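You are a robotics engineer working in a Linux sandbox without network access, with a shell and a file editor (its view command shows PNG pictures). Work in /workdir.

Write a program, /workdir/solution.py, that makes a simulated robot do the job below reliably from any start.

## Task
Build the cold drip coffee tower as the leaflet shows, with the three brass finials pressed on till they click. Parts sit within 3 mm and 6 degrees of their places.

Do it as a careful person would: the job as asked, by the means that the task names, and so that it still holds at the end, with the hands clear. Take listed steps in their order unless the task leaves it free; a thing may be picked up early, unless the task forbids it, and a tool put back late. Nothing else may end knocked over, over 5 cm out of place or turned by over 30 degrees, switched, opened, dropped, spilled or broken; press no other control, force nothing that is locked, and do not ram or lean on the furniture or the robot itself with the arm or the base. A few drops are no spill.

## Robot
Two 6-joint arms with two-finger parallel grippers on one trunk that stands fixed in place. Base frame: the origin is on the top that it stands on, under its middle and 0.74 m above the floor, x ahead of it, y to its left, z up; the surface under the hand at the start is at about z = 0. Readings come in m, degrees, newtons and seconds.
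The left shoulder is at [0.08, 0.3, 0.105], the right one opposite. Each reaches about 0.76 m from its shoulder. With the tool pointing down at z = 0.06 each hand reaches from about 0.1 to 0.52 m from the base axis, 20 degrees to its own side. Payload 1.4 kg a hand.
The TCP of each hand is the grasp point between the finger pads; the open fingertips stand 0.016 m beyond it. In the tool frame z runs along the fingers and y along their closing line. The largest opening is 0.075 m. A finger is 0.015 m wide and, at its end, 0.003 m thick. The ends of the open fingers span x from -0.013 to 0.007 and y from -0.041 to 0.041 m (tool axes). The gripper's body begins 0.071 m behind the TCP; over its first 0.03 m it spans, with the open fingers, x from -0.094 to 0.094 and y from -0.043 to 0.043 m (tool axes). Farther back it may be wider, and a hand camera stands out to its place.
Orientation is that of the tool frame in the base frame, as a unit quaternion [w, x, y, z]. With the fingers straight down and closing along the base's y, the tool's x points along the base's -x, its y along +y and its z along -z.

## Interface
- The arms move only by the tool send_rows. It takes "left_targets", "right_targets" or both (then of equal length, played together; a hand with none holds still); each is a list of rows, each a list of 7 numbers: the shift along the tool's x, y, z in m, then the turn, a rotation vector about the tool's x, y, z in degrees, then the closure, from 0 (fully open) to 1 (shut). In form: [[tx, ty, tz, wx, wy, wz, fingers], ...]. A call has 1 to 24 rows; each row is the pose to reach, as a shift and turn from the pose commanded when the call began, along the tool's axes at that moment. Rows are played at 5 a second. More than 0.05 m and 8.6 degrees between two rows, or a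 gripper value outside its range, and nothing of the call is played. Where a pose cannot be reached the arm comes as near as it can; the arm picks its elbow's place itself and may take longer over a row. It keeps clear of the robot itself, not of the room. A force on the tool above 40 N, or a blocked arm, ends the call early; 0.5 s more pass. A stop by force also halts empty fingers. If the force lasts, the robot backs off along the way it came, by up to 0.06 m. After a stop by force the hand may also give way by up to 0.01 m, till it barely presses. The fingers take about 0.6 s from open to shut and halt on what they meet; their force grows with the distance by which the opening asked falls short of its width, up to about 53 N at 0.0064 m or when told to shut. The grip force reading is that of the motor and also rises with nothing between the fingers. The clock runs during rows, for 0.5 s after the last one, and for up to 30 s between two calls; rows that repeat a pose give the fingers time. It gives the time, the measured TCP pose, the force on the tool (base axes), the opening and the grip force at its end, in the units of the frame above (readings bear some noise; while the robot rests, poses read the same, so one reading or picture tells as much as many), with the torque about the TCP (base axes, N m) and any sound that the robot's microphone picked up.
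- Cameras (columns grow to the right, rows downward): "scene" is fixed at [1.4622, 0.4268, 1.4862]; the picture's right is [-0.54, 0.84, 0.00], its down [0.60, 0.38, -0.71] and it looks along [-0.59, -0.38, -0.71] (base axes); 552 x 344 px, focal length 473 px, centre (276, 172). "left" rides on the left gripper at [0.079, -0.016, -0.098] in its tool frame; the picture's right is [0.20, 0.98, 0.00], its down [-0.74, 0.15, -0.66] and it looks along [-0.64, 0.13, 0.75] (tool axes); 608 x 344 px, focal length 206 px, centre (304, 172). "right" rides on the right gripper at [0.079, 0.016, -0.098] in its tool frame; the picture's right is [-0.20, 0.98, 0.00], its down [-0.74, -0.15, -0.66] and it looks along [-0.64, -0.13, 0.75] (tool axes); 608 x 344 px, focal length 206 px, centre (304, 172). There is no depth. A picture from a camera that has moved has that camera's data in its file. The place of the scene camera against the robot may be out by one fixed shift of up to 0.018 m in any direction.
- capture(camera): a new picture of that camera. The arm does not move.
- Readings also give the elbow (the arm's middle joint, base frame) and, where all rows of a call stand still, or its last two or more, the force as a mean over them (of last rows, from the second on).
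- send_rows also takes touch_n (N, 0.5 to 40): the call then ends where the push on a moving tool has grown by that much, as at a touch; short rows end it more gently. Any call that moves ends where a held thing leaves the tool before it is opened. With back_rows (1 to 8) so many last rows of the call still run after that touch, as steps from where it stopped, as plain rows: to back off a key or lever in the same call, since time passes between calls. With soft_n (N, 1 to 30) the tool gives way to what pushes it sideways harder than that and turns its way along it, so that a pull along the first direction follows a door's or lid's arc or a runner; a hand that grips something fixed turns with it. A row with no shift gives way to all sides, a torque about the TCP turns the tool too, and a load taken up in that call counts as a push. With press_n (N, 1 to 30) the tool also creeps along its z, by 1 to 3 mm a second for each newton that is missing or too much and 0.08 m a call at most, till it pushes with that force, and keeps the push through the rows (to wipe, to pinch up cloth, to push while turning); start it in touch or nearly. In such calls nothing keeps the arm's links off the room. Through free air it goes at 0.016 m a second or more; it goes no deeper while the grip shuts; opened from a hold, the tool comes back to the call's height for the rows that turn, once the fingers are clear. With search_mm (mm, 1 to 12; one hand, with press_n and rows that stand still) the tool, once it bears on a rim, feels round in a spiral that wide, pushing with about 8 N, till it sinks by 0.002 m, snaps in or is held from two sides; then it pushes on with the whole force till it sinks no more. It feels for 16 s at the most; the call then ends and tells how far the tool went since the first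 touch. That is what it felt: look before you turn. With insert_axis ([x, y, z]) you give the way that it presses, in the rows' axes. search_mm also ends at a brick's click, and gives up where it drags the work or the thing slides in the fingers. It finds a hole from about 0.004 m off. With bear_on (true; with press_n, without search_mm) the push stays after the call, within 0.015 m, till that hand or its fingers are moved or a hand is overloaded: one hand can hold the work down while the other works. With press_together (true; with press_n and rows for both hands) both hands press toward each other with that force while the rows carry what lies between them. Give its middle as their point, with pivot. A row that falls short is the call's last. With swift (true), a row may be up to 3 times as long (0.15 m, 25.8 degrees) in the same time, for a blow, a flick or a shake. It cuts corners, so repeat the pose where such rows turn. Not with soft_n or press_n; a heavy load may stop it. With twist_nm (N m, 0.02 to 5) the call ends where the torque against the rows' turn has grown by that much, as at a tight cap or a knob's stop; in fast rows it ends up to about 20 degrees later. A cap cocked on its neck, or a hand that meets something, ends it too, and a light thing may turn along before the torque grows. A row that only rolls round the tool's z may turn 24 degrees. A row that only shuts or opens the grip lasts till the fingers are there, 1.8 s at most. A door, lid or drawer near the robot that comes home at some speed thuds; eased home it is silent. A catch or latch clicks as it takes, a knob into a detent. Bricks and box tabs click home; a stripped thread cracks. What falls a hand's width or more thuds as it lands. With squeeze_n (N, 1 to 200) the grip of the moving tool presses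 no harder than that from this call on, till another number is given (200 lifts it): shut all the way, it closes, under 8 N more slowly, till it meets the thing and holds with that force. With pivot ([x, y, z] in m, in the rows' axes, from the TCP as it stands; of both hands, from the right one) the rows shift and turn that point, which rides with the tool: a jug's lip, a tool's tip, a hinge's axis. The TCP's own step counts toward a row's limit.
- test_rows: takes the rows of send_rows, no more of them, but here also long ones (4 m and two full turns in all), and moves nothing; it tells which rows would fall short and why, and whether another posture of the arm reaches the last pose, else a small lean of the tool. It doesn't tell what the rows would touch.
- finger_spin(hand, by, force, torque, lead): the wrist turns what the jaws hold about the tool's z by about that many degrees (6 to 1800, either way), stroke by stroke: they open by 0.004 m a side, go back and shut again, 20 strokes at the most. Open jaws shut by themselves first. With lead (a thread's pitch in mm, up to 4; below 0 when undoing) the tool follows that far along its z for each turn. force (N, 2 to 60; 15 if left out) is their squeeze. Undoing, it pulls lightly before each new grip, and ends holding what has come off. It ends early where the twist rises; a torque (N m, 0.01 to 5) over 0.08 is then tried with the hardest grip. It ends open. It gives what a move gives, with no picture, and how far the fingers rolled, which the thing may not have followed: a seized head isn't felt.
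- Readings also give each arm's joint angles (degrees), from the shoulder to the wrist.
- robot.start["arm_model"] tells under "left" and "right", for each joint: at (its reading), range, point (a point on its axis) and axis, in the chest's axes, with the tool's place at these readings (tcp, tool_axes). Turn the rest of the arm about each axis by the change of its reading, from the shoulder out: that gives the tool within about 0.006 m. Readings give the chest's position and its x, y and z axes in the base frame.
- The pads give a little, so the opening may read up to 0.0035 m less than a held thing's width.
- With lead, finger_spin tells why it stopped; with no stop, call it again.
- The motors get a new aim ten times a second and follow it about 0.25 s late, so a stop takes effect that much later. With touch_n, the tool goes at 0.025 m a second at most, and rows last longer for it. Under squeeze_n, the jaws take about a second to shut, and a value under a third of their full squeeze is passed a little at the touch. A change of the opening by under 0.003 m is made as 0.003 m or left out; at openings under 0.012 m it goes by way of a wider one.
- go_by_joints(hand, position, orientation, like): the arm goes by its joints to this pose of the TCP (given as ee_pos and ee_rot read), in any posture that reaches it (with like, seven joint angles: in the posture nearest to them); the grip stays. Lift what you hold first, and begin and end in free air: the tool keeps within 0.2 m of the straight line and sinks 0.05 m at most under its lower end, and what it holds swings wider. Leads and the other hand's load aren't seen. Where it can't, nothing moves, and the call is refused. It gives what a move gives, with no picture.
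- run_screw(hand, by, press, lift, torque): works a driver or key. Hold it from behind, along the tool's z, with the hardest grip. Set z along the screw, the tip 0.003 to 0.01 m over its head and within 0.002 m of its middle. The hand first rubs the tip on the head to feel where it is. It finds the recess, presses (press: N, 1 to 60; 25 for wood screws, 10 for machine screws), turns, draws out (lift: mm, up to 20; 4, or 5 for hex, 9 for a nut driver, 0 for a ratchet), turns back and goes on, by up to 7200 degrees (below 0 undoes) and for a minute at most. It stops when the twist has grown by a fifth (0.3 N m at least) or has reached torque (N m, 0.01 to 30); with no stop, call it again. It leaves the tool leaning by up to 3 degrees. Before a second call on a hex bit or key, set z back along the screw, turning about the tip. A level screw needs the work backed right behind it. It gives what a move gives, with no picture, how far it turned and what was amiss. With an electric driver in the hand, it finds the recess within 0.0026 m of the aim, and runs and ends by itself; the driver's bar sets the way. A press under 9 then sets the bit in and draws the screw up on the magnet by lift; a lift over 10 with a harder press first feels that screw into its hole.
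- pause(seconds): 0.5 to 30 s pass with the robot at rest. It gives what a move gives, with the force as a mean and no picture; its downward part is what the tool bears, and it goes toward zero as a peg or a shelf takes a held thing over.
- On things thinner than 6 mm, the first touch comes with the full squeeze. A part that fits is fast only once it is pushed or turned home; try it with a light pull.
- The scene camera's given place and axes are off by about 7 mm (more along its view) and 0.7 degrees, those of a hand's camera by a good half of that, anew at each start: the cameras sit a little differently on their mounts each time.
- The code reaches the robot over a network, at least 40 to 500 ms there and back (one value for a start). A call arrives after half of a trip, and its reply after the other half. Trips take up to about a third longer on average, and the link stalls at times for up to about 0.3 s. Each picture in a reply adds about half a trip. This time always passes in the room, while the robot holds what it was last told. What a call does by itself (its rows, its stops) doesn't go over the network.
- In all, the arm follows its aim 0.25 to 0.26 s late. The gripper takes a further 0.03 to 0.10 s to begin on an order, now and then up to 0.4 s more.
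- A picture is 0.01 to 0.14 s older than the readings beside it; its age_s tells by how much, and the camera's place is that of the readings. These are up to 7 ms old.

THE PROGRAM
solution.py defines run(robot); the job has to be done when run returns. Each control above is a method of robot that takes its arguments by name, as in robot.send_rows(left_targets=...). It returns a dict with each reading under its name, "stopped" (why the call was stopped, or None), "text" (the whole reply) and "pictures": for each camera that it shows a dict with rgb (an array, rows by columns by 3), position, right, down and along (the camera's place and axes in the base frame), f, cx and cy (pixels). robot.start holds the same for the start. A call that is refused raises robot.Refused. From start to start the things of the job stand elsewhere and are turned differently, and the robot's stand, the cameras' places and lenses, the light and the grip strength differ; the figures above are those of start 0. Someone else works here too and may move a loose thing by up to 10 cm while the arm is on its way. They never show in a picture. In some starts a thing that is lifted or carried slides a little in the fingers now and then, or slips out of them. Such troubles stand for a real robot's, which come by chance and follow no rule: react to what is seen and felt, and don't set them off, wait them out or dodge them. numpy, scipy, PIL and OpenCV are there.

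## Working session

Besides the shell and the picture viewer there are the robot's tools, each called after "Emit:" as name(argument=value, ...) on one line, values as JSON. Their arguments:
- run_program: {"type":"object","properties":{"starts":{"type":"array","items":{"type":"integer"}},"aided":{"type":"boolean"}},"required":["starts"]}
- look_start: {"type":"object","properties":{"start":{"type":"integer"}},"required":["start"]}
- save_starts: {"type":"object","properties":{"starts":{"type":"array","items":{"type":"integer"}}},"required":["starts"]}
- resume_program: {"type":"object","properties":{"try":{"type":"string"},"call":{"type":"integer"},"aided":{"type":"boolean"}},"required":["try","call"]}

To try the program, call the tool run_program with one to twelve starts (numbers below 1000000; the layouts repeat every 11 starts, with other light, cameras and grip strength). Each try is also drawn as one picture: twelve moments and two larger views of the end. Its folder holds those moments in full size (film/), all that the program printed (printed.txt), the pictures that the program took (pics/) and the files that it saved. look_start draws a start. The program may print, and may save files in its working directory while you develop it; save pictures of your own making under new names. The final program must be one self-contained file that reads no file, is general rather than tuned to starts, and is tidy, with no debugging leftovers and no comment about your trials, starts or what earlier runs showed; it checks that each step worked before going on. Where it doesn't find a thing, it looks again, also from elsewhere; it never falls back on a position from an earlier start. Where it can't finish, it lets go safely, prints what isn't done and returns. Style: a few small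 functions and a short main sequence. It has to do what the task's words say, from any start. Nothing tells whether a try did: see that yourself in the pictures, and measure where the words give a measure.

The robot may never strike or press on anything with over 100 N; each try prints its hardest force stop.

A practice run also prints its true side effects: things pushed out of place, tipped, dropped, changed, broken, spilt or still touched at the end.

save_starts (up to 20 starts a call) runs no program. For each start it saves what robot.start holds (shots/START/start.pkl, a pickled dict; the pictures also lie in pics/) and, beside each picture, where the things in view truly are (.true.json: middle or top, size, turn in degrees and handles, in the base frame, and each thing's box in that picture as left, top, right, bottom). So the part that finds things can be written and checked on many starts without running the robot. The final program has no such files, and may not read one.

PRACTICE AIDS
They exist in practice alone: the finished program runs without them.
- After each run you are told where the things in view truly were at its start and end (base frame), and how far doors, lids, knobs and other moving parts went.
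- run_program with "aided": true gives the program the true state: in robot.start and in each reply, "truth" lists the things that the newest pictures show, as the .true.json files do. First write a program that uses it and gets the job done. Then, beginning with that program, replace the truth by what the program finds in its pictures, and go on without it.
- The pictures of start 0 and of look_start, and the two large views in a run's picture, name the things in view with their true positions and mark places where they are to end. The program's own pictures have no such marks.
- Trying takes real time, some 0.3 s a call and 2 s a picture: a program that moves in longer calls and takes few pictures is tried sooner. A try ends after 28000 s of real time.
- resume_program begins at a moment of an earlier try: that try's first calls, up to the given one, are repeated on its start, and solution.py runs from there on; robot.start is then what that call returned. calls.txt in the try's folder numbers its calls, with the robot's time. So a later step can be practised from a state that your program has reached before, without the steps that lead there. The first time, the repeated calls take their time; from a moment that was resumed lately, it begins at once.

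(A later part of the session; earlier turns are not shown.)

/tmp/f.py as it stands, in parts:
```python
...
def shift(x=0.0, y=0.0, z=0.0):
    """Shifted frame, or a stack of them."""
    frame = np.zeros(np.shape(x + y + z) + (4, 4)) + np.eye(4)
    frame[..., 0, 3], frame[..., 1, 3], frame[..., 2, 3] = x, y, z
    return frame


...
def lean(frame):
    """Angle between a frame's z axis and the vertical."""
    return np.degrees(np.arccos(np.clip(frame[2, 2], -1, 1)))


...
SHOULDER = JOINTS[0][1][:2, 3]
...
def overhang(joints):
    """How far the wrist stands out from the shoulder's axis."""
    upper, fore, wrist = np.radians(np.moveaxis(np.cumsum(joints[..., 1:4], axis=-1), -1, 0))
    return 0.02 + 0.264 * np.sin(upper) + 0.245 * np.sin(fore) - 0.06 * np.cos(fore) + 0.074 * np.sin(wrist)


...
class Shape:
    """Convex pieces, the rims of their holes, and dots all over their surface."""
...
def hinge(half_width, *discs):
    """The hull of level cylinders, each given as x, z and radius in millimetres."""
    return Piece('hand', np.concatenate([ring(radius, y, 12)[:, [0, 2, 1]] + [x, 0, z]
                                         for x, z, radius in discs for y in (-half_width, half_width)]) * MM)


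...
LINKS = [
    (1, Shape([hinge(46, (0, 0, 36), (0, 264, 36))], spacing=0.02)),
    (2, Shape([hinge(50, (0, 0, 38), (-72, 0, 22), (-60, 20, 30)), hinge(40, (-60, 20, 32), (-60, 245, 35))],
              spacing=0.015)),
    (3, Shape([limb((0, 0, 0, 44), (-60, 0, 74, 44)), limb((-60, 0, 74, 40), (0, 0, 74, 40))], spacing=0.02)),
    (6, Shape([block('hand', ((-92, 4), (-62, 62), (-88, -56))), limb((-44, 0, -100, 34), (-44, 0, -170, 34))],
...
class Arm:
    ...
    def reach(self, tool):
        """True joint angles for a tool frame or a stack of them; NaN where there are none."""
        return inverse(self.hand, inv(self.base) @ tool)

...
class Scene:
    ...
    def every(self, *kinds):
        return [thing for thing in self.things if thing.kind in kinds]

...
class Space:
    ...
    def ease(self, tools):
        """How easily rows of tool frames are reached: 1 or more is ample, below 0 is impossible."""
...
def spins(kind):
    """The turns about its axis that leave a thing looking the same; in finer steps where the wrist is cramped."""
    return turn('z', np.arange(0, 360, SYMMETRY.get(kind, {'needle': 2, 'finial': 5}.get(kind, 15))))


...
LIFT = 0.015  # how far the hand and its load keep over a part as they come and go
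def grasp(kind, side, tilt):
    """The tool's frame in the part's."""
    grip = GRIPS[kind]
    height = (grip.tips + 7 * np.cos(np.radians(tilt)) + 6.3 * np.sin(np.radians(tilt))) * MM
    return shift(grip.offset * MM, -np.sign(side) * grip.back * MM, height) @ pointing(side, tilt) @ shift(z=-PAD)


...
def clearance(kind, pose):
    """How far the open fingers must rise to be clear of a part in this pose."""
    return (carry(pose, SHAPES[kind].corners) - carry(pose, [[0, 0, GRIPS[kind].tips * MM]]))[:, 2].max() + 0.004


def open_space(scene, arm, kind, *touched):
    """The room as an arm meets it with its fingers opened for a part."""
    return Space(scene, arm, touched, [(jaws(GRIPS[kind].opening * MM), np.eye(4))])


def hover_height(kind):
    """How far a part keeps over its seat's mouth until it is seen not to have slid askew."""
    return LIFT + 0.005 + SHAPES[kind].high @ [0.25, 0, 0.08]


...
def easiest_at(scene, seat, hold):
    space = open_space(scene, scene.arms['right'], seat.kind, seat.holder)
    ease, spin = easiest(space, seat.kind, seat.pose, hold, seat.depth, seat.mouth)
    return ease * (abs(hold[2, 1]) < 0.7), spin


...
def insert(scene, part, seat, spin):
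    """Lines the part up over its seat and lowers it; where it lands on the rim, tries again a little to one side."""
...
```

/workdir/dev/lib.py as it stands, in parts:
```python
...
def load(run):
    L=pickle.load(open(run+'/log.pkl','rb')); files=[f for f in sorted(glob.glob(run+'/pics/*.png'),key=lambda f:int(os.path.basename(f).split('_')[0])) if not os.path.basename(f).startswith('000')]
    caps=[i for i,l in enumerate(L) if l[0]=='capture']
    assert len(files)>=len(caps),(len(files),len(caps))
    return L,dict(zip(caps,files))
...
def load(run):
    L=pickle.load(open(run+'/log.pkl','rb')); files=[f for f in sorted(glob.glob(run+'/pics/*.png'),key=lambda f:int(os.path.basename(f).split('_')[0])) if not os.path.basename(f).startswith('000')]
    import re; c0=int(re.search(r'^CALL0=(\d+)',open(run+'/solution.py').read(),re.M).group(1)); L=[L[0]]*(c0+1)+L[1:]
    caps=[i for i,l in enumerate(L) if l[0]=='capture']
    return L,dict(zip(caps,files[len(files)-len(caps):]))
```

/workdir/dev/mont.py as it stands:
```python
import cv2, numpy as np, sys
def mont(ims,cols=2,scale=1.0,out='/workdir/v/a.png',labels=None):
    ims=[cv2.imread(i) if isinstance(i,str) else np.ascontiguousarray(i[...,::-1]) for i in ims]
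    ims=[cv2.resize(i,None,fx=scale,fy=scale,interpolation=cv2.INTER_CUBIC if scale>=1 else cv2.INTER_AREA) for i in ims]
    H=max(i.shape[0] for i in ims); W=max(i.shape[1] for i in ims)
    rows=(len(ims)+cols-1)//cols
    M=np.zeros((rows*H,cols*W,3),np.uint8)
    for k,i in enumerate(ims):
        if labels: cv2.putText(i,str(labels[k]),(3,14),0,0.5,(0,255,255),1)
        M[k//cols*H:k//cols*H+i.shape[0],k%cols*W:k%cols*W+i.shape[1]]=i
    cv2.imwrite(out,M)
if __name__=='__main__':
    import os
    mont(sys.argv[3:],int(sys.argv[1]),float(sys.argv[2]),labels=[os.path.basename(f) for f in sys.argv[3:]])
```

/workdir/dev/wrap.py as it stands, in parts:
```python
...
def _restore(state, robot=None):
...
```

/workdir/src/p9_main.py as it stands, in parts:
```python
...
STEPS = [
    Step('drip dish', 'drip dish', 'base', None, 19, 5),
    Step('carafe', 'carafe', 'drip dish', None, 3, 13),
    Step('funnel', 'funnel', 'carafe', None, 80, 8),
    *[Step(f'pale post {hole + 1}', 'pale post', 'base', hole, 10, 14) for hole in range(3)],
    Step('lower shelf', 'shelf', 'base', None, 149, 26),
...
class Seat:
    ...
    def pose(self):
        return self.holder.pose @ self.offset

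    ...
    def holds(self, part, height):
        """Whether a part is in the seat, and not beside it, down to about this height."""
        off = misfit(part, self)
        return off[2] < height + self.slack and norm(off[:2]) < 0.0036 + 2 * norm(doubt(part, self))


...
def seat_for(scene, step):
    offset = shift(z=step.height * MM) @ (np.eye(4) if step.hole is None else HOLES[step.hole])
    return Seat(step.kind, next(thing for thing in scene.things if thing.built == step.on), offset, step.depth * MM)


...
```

View /workdir/v/a.png

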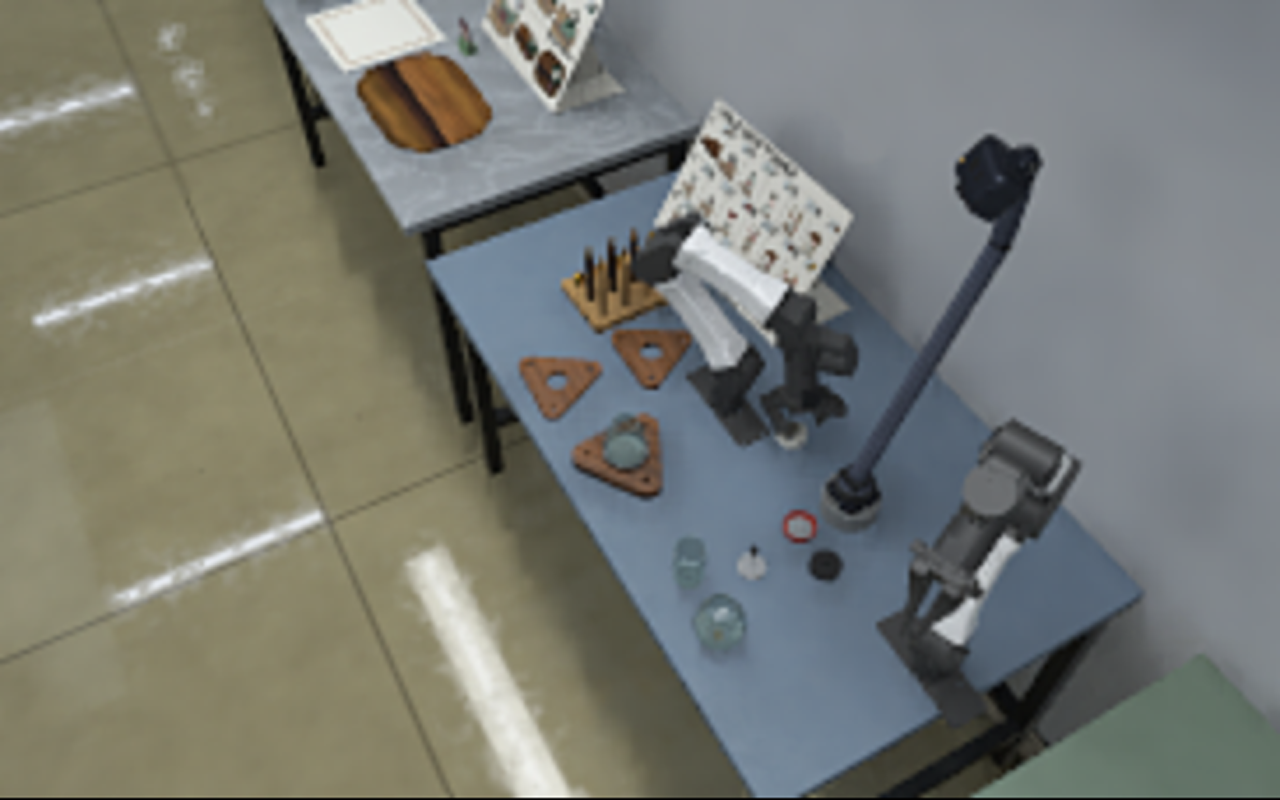

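```bash
cd /workdir; cat > /tmp/r3.py <<'E'
import sys; sys.path.insert(0,'/workdir/dev')
from lib import *
from lib import _restore
import lib
sc=_restore(pickle.load(open('runs/072_start126/snap/step02_128.pkl','rb'))); a=sc.arms['right']
f,=sc.every('funnel')
old=LINKS[0]
for name,sh in (('old',old[1]),('fat',Shape([hinge(60,(0,0,48)),hinge(46,(0,0,36),(0,264,36))],spacing=0.02)),('fatter',Shape([hinge(66,(0,0,52)),hinge(46,(0,0,36),(0,264,36))],spacing=0.02))):
    LINKS[0]=(1,sh)
    for hold in holds('funnel',f.pose)[:4]:
        sp=open_space(sc,a,'funnel',f,f.parent)
        heights=np.array([0,0.014,max(0.01+hover_height('funnel'),clearance('funnel',f.pose)+LIFT)])
        up=shift(z=heights)@(f.pose@spins('funnel'))[:,None]@hold
        e=sp.ease(up); j=a.reach(up[:,0])
        o=np.argsort(-e)[:4]
        print(name,round(180-lean(hold)),[(round(e[i],2),j[i].round().astype(int).tolist()) for i in o])
E
OMP_NUM_THREADS=1 python3 /tmp/r3.py; grep -n "STEP needle" -A75 runs/072_start166/say.txt | cut -c1-220
```

```text
old 20 [(np.float64(0.87), [123, -35, 149, 52, 104, 47]), (np.float64(0.79), [111, -31, 148, 56, 71, -68]), (np.float64(0.74), [112, -35, 149, 53, 74, -51]), (np.float64(0.41), [125, -32, 148, 56, 107, 63])]
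old 10 [(np.float64(0.83), [122, -27, 145, 56, 81, -57]), (np.float64(0.71), [121, -27, 145, 54, 82, -43]), (np.float64(0.28), [113, -27, 145, 63, 99, 98]), (np.float64(0.23), [123, -27, 145, 58, 80, -72])]
old 30 [(np.float64(0.88), [98, -32, 149, 59, 60, -80]), (np.float64(0.34), [137, -34, 150, 57, 119, 76]), (np.float64(0.28), [98, -25, 146, 64, 60, -98]), (np.float64(0.27), [100, -40, 152, 54, 62, -61])]
old 0 [(np.float64(0.84), [131, -19, 142, 57, 89, -49]), (np.float64(0.65), [128, -17, 141, 56, 89, -37]), (np.float64(0.62), [101, -30, 148, 62, 89, 101]), (np.float64(0.25), [101, -27, 147, 60, 89, 86])]
fat 20 [(np.float64(0.33), [111, -28, 146, 60, 69, -84]), (np.float64(0.27), [111, -31, 148, 56, 71, -68]), (np.float64(0.24), [123, -35, 149, 52, 104, 47]), (np.float64(0.16), [125, -26, 145, 63, 109, 96])]
fat 10 [(np.float64(0.76), [122, -27, 145, 56, 81, -57]), (np.float64(0.28), [113, -27, 145, 63, 99, 98]), (np.float64(0.23), [123, -27, 145, 58, 80, -72]), (np.float64(0.19), [115, -26, 145, 54, 96, 39])]
fat 30 [(np.float64(0.15), [138, -27, 147, 62, 119, 93]), (np.float64(0.11), [98, -32, 149, 59, 60, -80]), (np.float64(0.08), [98, -25, 146, 64, 60, -98]), (np.float64(0.06), [137, -21, 143, 67, 118, 109])]
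fat 0 [(np.float64(0.84), [131, -19, 142, 57, 89, -49]), (np.float64(0.25), [101, -27, 147, 60, 89, 86]), (np.float64(0.15), [133, -22, 144, 58, 89, -62]), (np.float64(0.15), [135, -25, 145, 59, 89, -75])]
fatter 20 [(np.float64(0.33), [111, -28, 146, 60, 69, -84]), (np.float64(0.16), [125, -26, 145, 63, 109, 96]), (np.float64(0.02), [125, -29, 146, 59, 109, 80]), (np.float64(-0.01), [111, -31, 148, 56, 71, -68])]
fatter 10 [(np.float64(0.48), [122, -27, 145, 56, 81, -57]), (np.float64(0.26), [113, -27, 145, 63, 99, 98]), (np.float64(0.23), [123, -27, 145, 58, 80, -72]), (np.float64(0.15), [123, -27, 145, 61, 79, -87])]
fatter 30 [(np.float64(-0.13), [138, -27, 147, 62, 119, 93]), (np.float64(-0.17), [98, -32, 149, 59, 60, -80]), (np.float64(-0.21), [98, -25, 146, 64, 60, -98]), (np.float64(-0.22), [137, -21, 143, 67, 118, 109])]
fatter 0 [(np.float64(0.5), [131, -19, 142, 57, 89, -49]), (np.float64(0.15), [101, -27, 147, 60, 89, 86]), (np.float64(0.15), [133, -22, 144, 58, 89, -62]), (np.float64(0.15), [135, -25, 145, 59, 89, -75])]
291:[776 1233s 1063r] STEP needle
292-[778 1241s 1067r] choose needle [87.      1.1774  0.2424] [ 0.1054 -0.6837  0.003 ] 2
293-[782 1251s 1072r] pick [ nan 0.74] [ 1.4  6.4 41.8 13.2 -5.  12.1]
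294-[785 1254s 1073r] pick [ nan 0.77] [-0.7 -0.5 14.5  1.6  8.6  0.7]
295-[787 1256s 1074r] closed 0.0189 [-0.  -0.1 -0.7  3.4  0.4 -0.4]
296-[789 1260s 1076r] rise 29.1 1.2 [0.7, 0.1, -1.5]
297-[791 1262s 1078r] lifted 0.0189 0.77 [ 0.3  0.3 -0.4  1.3 -1.2 -9. ]
298-[797 1279s 1090r] hover [ nan 0.66 0.89 0.76] [  3.1   0.1 129. ] 2.8 sd [0.7 2.7 0.7] lag [ 0.6 -0.5  0.6 -1.7  0.5  0.8]
299-[802 1286s 1096r] near [ nan 0.68 0.88 0.72] [ -1.   -1.8 108.4] 0.9 sd [0.6 2.2 0.6] lag [ 1.  -0.4  0.6 -1.7  0.9  0.9]
300-[805 1290s 1101r] near2 [ nan 0.67 0.85 0.9 ] [ -1.6  -1.8 109.8] 1.9 sd [0.9 0.9 0.5] lag [ 0.6 -0.3  0.4 -1.   0.5  0.2]
301-[810 1294s 1104r] near [ nan 0.65 0.78 0.9 ] [  1.   -0.8 107. ] 0.5 sd [0.9 0.9 0.5] lag [ 0.3  0.3 -0.6 -0.8  0.2  0.1]
302-[814 1303s 1112r] near2 [ nan 0.67 0.84 0.79] [  1.9   0.2 107.2] 1.9 sd [0.4 0.4 0.4] lag [ 0.3  0.3 -0.6 -0.7  0.1  0.1]
303-[819 1309s 1118r] slide? [0.61 0.63 0.61 0.62 0.26 0.21 0.16 0.13] 2.3
304-[819 1309s 1119r] near [ nan 0.72 0.74 0.65] [  5.6  -0.3 108.3] 2.9 sd [1.2 1.1 0.8] lag [ 1.9  0.6 -1.3  1.4  1.8 -1.1]
305-[823 1319s 1125r] near2 [ nan 0.73 0.93 0.78] [  4.7  -3.6 105.2] 3.2 sd [0.5 0.7 0.4] lag [ 2.2  0.5 -1.   0.9  2.1 -0.9]
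306-[826 1321s 1129r] down [ nan 0.76 0.94 0.83] [-1.2  0.7 90.5] 0.7 sd [0.8 1.2 0.4] lag [ 0.9  0.2 -0.9  1.   0.7 -1. ]
307-[829 1324s 1136r] down [0.7  0.73 0.8  0.86] [ 0.9 -1.4 56.4] 1.1 sd [0.3 0.2 0.3] lag [ 0.3  0.1 -0.7 -1.1  0.   0.4]
308-[832 1328s 1145r] down [0.39 0.72 0.42 0.5 ] [-2.8  0.5 42.9] 1.7 sd [0.7 0.9 0.8] lag [ 1.9  0.  -0.5  3.3  2.  -2.7]
309-[840 1347s 1175r] resting 8.3 [-0.   0.2 -0.4 -0.6 -0.1  0.4]
310-[843 1347s 1177r] near [ nan 0.68 0.78 0.75] [  4.8   2.2 110.5] 0.8 sd [1.1 1.3 0.7] lag [ 3.   1.1 -3.1  3.6  3.1 -3.1]
311-[847 1356s 1194r] near2 [ nan 0.75 0.79 0.53] [  3.9   0.4 112.7] 1.1 sd [0.5 0.6 0.6] lag [ 3.   0.9 -2.3  3.9  3.1 -2.2]
312-[852 1362s 1204r] slide? [0.65 0.68 0.69 0.72 0.58 0.57 0.28 0.2 ] -1.9
313-[852 1362s 1204r] near [ nan 0.68 0.69 0.81] [ -1.4   2.3 101.6] 3.3 sd [1.1 1.3 0.4] lag [-0.2  0.2 -0.9  0.8 -0.2 -0.8]
314-[856 1370s 1227r] slide? [0.54 0.67 0.42 0.66 0.32 0.6  0.23 0.23] 3.2
315-[856 1370s 1227r] near2 [ nan 0.64 0.85 0.77] [  1.5  -0.4 102.7] 3.2 sd [0.7 1.  0.6] lag [ 0.4  0.4 -1.2  1.3  0.5 -1.3]
316-[859 1375s 1235r] resting 0.1 [ 1.9  0.7 -1.3  5.5  2.1 -2.6]
317-[861 1378s 1241r] resting 0.0 [ 2.4  1.4 -0.5  4.4  2.2 -0.7]
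318-[863 1378s 1243r] slide? [0.52 0.41 0.45 0.5  0.38 0.54 0.28 0.15] 1.2
319-[863 1378s 1243r] near [ nan 0.68 0.79 0.75] [  6.9  -8.2 106.1] 2.1 sd [1.1 1.8 0.8] lag [ 2.4  1.4 -0.5  4.4  2.2 -0.7]
320-[867 1386s 1258r] slide? [0.62 0.63 0.66 0.6  0.64 0.44 0.45 0.36] -2.3
321-[867 1386s 1258r] near2 [ nan 0.61 0.81 0.77] [  5.3  -6.5 103. ] 2.4 sd [0.8 1.3 0.5] lag [ 2.4  1.3 -0.5  4.5  2.2 -0.9]
322-[870 1391s 1269r] slide? [0.38 0.59 0.59 0.54 0.19 0.17 0.16 0.19] -0.6
323-[870 1391s 1269r] down [ nan 0.71 0.3  0.74] [-6.4  4.6 87.2] 4.3 sd [0.9 1.4 0.5] lag [ 0.   0.1 -0.2 -0.5 -0.4  0.1]
324-[890 1471s 1398r] near [ nan 0.52 0.07 0.44] [-27.  -16.8  84.4] 80.6 sd [1.6 1.9 1.3] lag [-0.2 -0.2 -0.1 -0.6  0.7 -1.2]
325-[894 1482s 1406r] near2 [ nan 0.56 0.17 0.24] [-27.  -16.   85.2] 80.7 sd [2.  2.4 1.5] lag [ 0.1 -0.1 -0.2 -0.1  0.6 -0.6]
326-[894 1482s 1406r] TROUBLE needle out of reach 
327-[896 1492s 1412r] TEXT heard: thud, thud, thud
328-[897 1493s 1455r] free place 106 2.780751547503913
329-[906 1538s 1475r] laid 0.6104513064133015 [ 0.2915 -0.1065  0.0024] 86.04873227726397
330-[906 1538s 1475r] TROUBLE needle the needle needs another hold 
331-[909 1542s 1477r] choose needle [85.      1.0093  0.1487] [ 0.2915 -0.1065  0.0024] 86
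332-[912 1547s 1480r] pick [0.59 0.59] [ -1.2 -33.2   1.8   2.6 -10.3  -1.5]
333-[914 1548s 1481r] pick [0.6 0.6] [  1.6 -13.4   0.3   4.    1.1  -5.5]
334-[917 1551s 1482r] closed 0.0189 [-0.1 -0.1  0.8 -0.7  1.2 -2.6]
335-[919 1553s 1483r] lifted 0.0189 0.65 [ -2.2   0.5   0.   -8.5 -27.9  -3.9]
336-[926 1577s 1498r] hover [ nan 0.65 0.33 0.85] [ -3.8  -9.1 120.6] 2.4 sd [2.  3.3 1.2] lag [ 0.8 -0.2  0.3 -1.6  1.2 -0.3]
337-[926 1577s 1498r] TROUBLE needle the lid is not where it was 
338-[934 1600s 1512r] hover [ nan 0.67 0.3  0.76] [  8.1   3.4 125. ] 12.8 sd [2.2 5.  1.6] lag [-3.  -0.6  1.  -3.  -3.  -1.5]
339-[934 1600s 1549r] free place 36 2.779991682430166
340-[945 1655s 1572r] laid 0.5931372549019608 [ 0.2923 -0.4255  0.0024] 86.04873227726397
341-[945 1655s 1572r] TROUBLE needle a lid is gone from the tower 
342-[951 1684s 1603r] find lid:0.27@0.336,-0.244,0.026 L0 lid:0.20@0.208,-0.342,0.161 L0 lid:0.18@0.343,-0.206,0.000 L0 lid:0.18@0.208,-0.243,0.178 L180 lid:0.15@0.307,-0.347,0.161 L0 lid:0.15@0.223,-0.302,0.161 L0 lid:0
343-[987 1796s 1657r] find lid:0.51@0.041,-0.007,0.000 L0 lid:0.40@0.218,-0.214,0.025 L0 lid:0.36@0.091,0.260,0.000 L0 lid:0.29@0.081,-0.235,0.000 L0 lid:0.23@0.232,-0.200,0.025 L0 lid:0.22@0.217,-0.346,0.160 L0 lid:0.19
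344-[988 1808s 1660r] TROUBLE needle there is no way to hold the lid 
345-[1007 1872s 1688r] find lid:0.55@0.035,-0.007,0.000 L0 lid:0.44@0.038,0.008,0.000 L0 lid:0.30@0.035,0.002,0.017 L180 lid:0.27@0.054,-0.208,0.000 L0 lid:0.26@0.027,0.030,0.017 L180 lid:0.25@0.206,-0.210,0.025 L0 lid:0
346-[1045 1995s 1744r] find lid:0.57@0.034,-0.001,0.000 L0 lid:0.56@0.032,-0.006,0.000 L0 lid:0.42@0.027,0.023,0.000 L0 lid:0.33@0.080,0.215,0.000 L0 lid:0.32@0.282,-0.238,0.025 L0 lid:0.29@0.083,0.252,0.000 L0 lid:0.29@
347-[1046 2005s 1747r] TROUBLE needle there is no way to hold the lid 
348-[1069 2091s 1784r] find lid:0.46@0.037,0.013,0.000 L0 lid:0.42@0.034,-0.002,0.000 L0 lid:0.37@0.024,0.027,0.000 L0 lid:0.30@0.035,0.005,0.017 L180 lid:0.26@0.011,0.037,0.000 L0 lid:0.22@0.076,-0.203,0.000 L0 lid:0.13
349-[1111 2239s 1855r] find lid:0.47@0.024,0.027,0.000 L0 lid:0.42@0.034,-0.002,0.000 L0 lid:0.35@0.197,-0.245,0.287 L0 lid:0.33@0.029,0.012,0.000 L0 lid:0.27@0.024,0.022,0.017 L180 lid:0.23@0.036,0.010,0.017 L180 lid:0.
350-[1112 2252s 1858r] TROUBLE needle there is no way to hold the lid 
351-[1127 2290s 1879r] find lid:0.39@0.034,0.021,0.000 L0 lid:0.32@0.022,0.029,0.000 L0 lid:0.31@0.011,0.035,0.017 L180 lid:0.28@0.034,0.026,0.017 L180 lid:0.28@0.028,0.021,0.000 L0 lid:0.22@0.034,0.014,0.017 L180 lid:0.
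352-[1161 2388s 1931r] find lid:0.71@0.218,-0.218,0.000 L0 lid:0.53@0.030,0.019,0.000 L0 lid:0.49@0.035,0.021,0.000 L0 lid:0.44@0.264,-0.257,0.025 L0 lid:0.37@0.206,-0.206,0.025 L0 lid:0.37@0.035,0.003,0.000 L0 lid:0.31@
353-[1162 2401s 1935r] TROUBLE needle there is no way to hold the lid 
```

```bash
cd /workdir; cat > /tmp/r4.py <<'E'
import sys; sys.path.insert(0,'/workdir/dev')
from lib import *
from lib import _restore
fs=sorted(glob.glob('runs/07*/snap/step19_*.pkl'))+sorted(glob.glob('runs/06[5-8]*/snap/step19_*.pkl'))
for f in fs:
    sc=_restore(pickle.load(open(f,'rb'))); a=sc.arms['right']; seat=seat_for(sc,STEPS[19])
    r=norm(seat.pose[:2,3]-SHOULDER)
    if r>0.245: continue
    print(f,round(r,3))
    for deep in (0,0.007,0.011):
      out=[]
      for tilt in (80,84,87,89):
        hold=grasp('needle',90,tilt)@shift(z=deep)
        e,sp=easiest_at(sc,seat,hold)
        js=a.reach(shift(z=np.array([0,0.05,0.108]))@seat.pose@sp@hold)
        out.append(f'{tilt}:{e:.2f} oh{np.round(overhang(js)*1000)} J5 {js[1,4]:.0f}')
      print('  ',deep,' | '.join(out))
E
OMP_NUM_THREADS=1 python3 /tmp/r4.py; grep -h "choose needle" runs/07*/say.txt runs/06[5-8]*/say.txt | cut -c1-100 | awk '{$1=$2=$3="";print}' | sort -k5 | head -60
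```

```text
runs/070_start118/snap/step19_835.pkl 0.239
   0 80:0.63 oh[71. 71. 72.] J5 71 | 84:0.62 oh[71. 72. 73.] J5 57 | 87:0.61 oh[72. 73. 74.] J5 50 | 89:0.61 oh[71. 71. 72.] J5 49
   0.007 80:0.58 oh[75. 75. 76.] J5 91 | 84:0.60 oh[70. 71. 71.] J5 91 | 87:0.61 oh[69. 69. 69.] J5 105 | 89:0.61 oh[70. 71. 71.] J5 64
   0.011 80:0.54 oh[79. 79. 80.] J5 91 | 84:0.58 oh[74. 74. 75.] J5 91 | 87:0.61 oh[71. 71. 72.] J5 91 | 89:0.63 oh[69. 70. 70.] J5 91
runs/072_start124/snap/step19_812.pkl 0.242
   0 80:0.64 oh[95. 96. 97.] J5 90 | 84:0.63 oh[90. 91. 92.] J5 90 | 87:0.63 oh[86. 87. 89.] J5 90 | 89:0.63 oh[84. 86. 87.] J5 90
   0.007 80:0.57 oh[101. 103. 104.] J5 90 | 84:0.60 oh[97. 98. 99.] J5 90 | 87:0.61 oh[93. 94. 96.] J5 90 | 89:0.63 oh[91. 93. 94.] J5 90
   0.011 80:0.53 oh[105. 106. 108.] J5 90 | 84:0.57 oh[101. 102. 103.] J5 90 | 87:0.60 oh[ 97.  98. 100.] J5 90 | 89:0.62 oh[95. 97. 98.] J5 90
runs/072_start128/snap/step19_728.pkl 0.238
   0 80:0.65 oh[75. 76. 78.] J5 58 | 84:0.65 oh[74. 76. 77.] J5 50 | 87:0.64 oh[76. 77. 79.] J5 43 | 89:0.64 oh[75. 76. 77.] J5 42
   0.007 80:0.61 oh[74. 75. 76.] J5 90 | 84:0.63 oh[70. 71. 73.] J5 77 | 87:0.64 oh[71. 72. 74.] J5 63 | 89:0.65 oh[72. 73. 75.] J5 57
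   0.011 80:0.58 oh[78. 79. 80.] J5 90 | 84:0.62 oh[73. 74. 75.] J5 90 | 87:0.64 oh[70. 71. 73.] J5 97 | 89:0.65 oh[73. 74. 76.] J5 64
runs/072_start130/snap/step19_777.pkl 0.236
   0 80:0.66 oh[73. 73. 74.] J5 92 | 84:0.64 oh[72. 72. 73.] J5 113 | 87:0.64 oh[72. 72. 72.] J5 120 | 89:0.63 oh[74. 75. 75.] J5 52
   0.007 80:0.59 oh[80. 80. 81.] J5 92 | 84:0.61 oh[75. 75. 76.] J5 93 | 87:0.63 oh[72. 72. 73.] J5 86 | 89:0.64 oh[71. 71. 72.] J5 79
   0.011 80:0.55 oh[84. 84. 85.] J5 92 | 84:0.59 oh[79. 79. 80.] J5 92 | 87:0.62 oh[76. 76. 77.] J5 93 | 89:0.64 oh[74. 74. 75.] J5 86
runs/072_start132/snap/step19_827.pkl 0.242
   0 80:0.64 oh[78. 78. 79.] J5 47 | 84:0.64 oh[74. 75. 75.] J5 43 | 87:0.64 oh[77. 77. 78.] J5 37 | 89:0.64 oh[76. 76. 77.] J5 35
   0.007 80:0.61 oh[69. 69. 70.] J5 90 | 84:0.62 oh[69. 70. 70.] J5 64 | 87:0.63 oh[73. 74. 74.] J5 51 | 89:0.64 oh[76. 76. 77.] J5 44
   0.011 80:0.58 oh[73. 73. 74.] J5 90 | 84:0.62 oh[68. 69. 69.] J5 90 | 87:0.63 oh[70. 71. 71.] J5 64 | 89:0.64 oh[75. 75. 76.] J5 52
runs/072_start166/snap/step19_776.pkl 0.219
   0 80:0.25 oh[52. 53. 54.] J5 157 | 84:0.31 oh[50. 51. 53.] J5 163 | 87:0.24 oh[49. 50. 52.] J5 168 | 89:0.19 oh[50. 50. 49.] J5 10
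   0.007 80:0.38 oh[60. 61. 62.] J5 155 | 84:0.47 oh[63. 64. 66.] J5 164 | 87:0.39 oh[57. 58. 59.] J5 164 | 89:0.35 oh[56. 57. 58.] J5 166
   0.011 80:0.45 oh[72. 72. 71.] J5 22 | 84:0.53 oh[71. 70. 70.] J5 17 | 87:0.47 oh[63. 64. 66.] J5 164 | 89:0.43 oh[63. 64. 65.] J5 166
runs/072_start177/snap/step19_764.pkl 0.229
   0 80:0.33 oh[62. 62. 61.] J5 23 | 84:0.42 oh[61. 60. 60.] J5 17 | 87:0.37 oh[57. 58. 59.] J5 166 | 89:0.33 oh[51. 51. 52.] J5 164
   0.007 80:0.45 oh[75. 75. 74.] J5 22 | 84:0.56 oh[74. 73. 73.] J5 17 | 87:0.50 oh[67. 67. 67.] J5 16 | 89:0.46 oh[67. 67. 66.] J5 14
   0.011 80:0.50 oh[76. 76. 76.] J5 24 | 84:0.54 oh[70. 69. 69.] J5 23 | 87:0.57 oh[74. 74. 73.] J5 16 | 89:0.53 oh[68. 68. 67.] J5 18
runs/067_start111/snap/step19_778.pkl 0.213
   0 80:0.22 oh[49. 50. 51.] J5 156 | 84:0.29 oh[48. 48. 47.] J5 19 | 87:0.22 oh[53. 53. 52.] J5 11 | 89:0.17 oh[47. 47. 46.] J5 12
   0.007 80:0.37 oh[68. 68. 67.] J5 21 | 84:0.44 oh[61. 61. 61.] J5 18 | 87:0.37 oh[60. 60. 60.] J5 15 | 89:0.33 oh[60. 60. 59.] J5 12
   0.011 80:0.44 oh[74. 74. 74.] J5 21 | 84:0.52 oh[67. 67. 67.] J5 18 | 87:0.45 oh[67. 67. 66.] J5 15 | 89:0.41 oh[61. 61. 60.] J5 16
runs/068_start111/snap/step19_782.pkl 0.211
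   0 80:0.21 oh[54. 54. 54.] J5 22 | 84:0.25 oh[53. 53. 52.] J5 15 | 87:0.21 oh[52. 52. 52.] J5 11 | 89:0.16 oh[46. 46. 45.] J5 11
   0.007 80:0.33 oh[62. 62. 61.] J5 24 | 84:0.41 oh[66. 65. 65.] J5 15 | 87:0.37 oh[59. 59. 59.] J5 14 | 89:0.32 oh[59. 59. 58.] J5 12
   0.011 80:0.43 oh[73. 73. 73.] J5 21 | 84:0.50 oh[67. 66. 66.] J5 18 | 87:0.45 oh[66. 66. 65.] J5 14 | 89:0.40 oh[60. 60. 59.] J5 15
   choose needle [85. 1.0093 0.1487] [ 0.2915 -0.1065 0.0024] 86
   choose needle [87. 1.1848 0.2115] [ 0.1037 -0.6868 0.0035] 2
   choose needle [87. 1.1774 0.2424] [ 0.1054 -0.6837 0.003 ] 2
   choose needle [87. 1.1849 0.3107] [ 0.1042 -0.6866 0.0035] 2
   choose needle [87. 1.1874 0.373 ] [ 0.117 -0.6918 0.0038] 2
   choose needle [87. 1.194 0.6117] [ 0.2073 -0.6608 0.0039] 1
   choose needle [87. 1.1935 0.6349] [ 0.2094 -0.6565 0.0036] 2
   choose needle [87. 1.1889 0.6367] [ 0.1224 -0.7148 0.0035] 1
   choose needle [87. 1.1758 0.6368] [ 0.1969 -0.6356 0.0037] 2
   choose needle [87. 1.1761 0.6426] [ 0.2155 -0.6869 0.0037] 2
   choose needle [87. 1.1946 0.6494] [ 0.1145 -0.7035 0.0034] 2
   choose needle [87. 1.1712 0.6535] [ 0.0974 -0.7007 0.0028] 2
   choose needle [87. 1.1983 0.6656] [ 0.2061 -0.6577 0.0039] 2
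   choose needle [87. 1.1976 0.6706] [ 0.1192 -0.6565 0.0037] 2
   choose needle [87. 1.193 0.6876] [ 0.1486 -0.696 0.0037] 2
```

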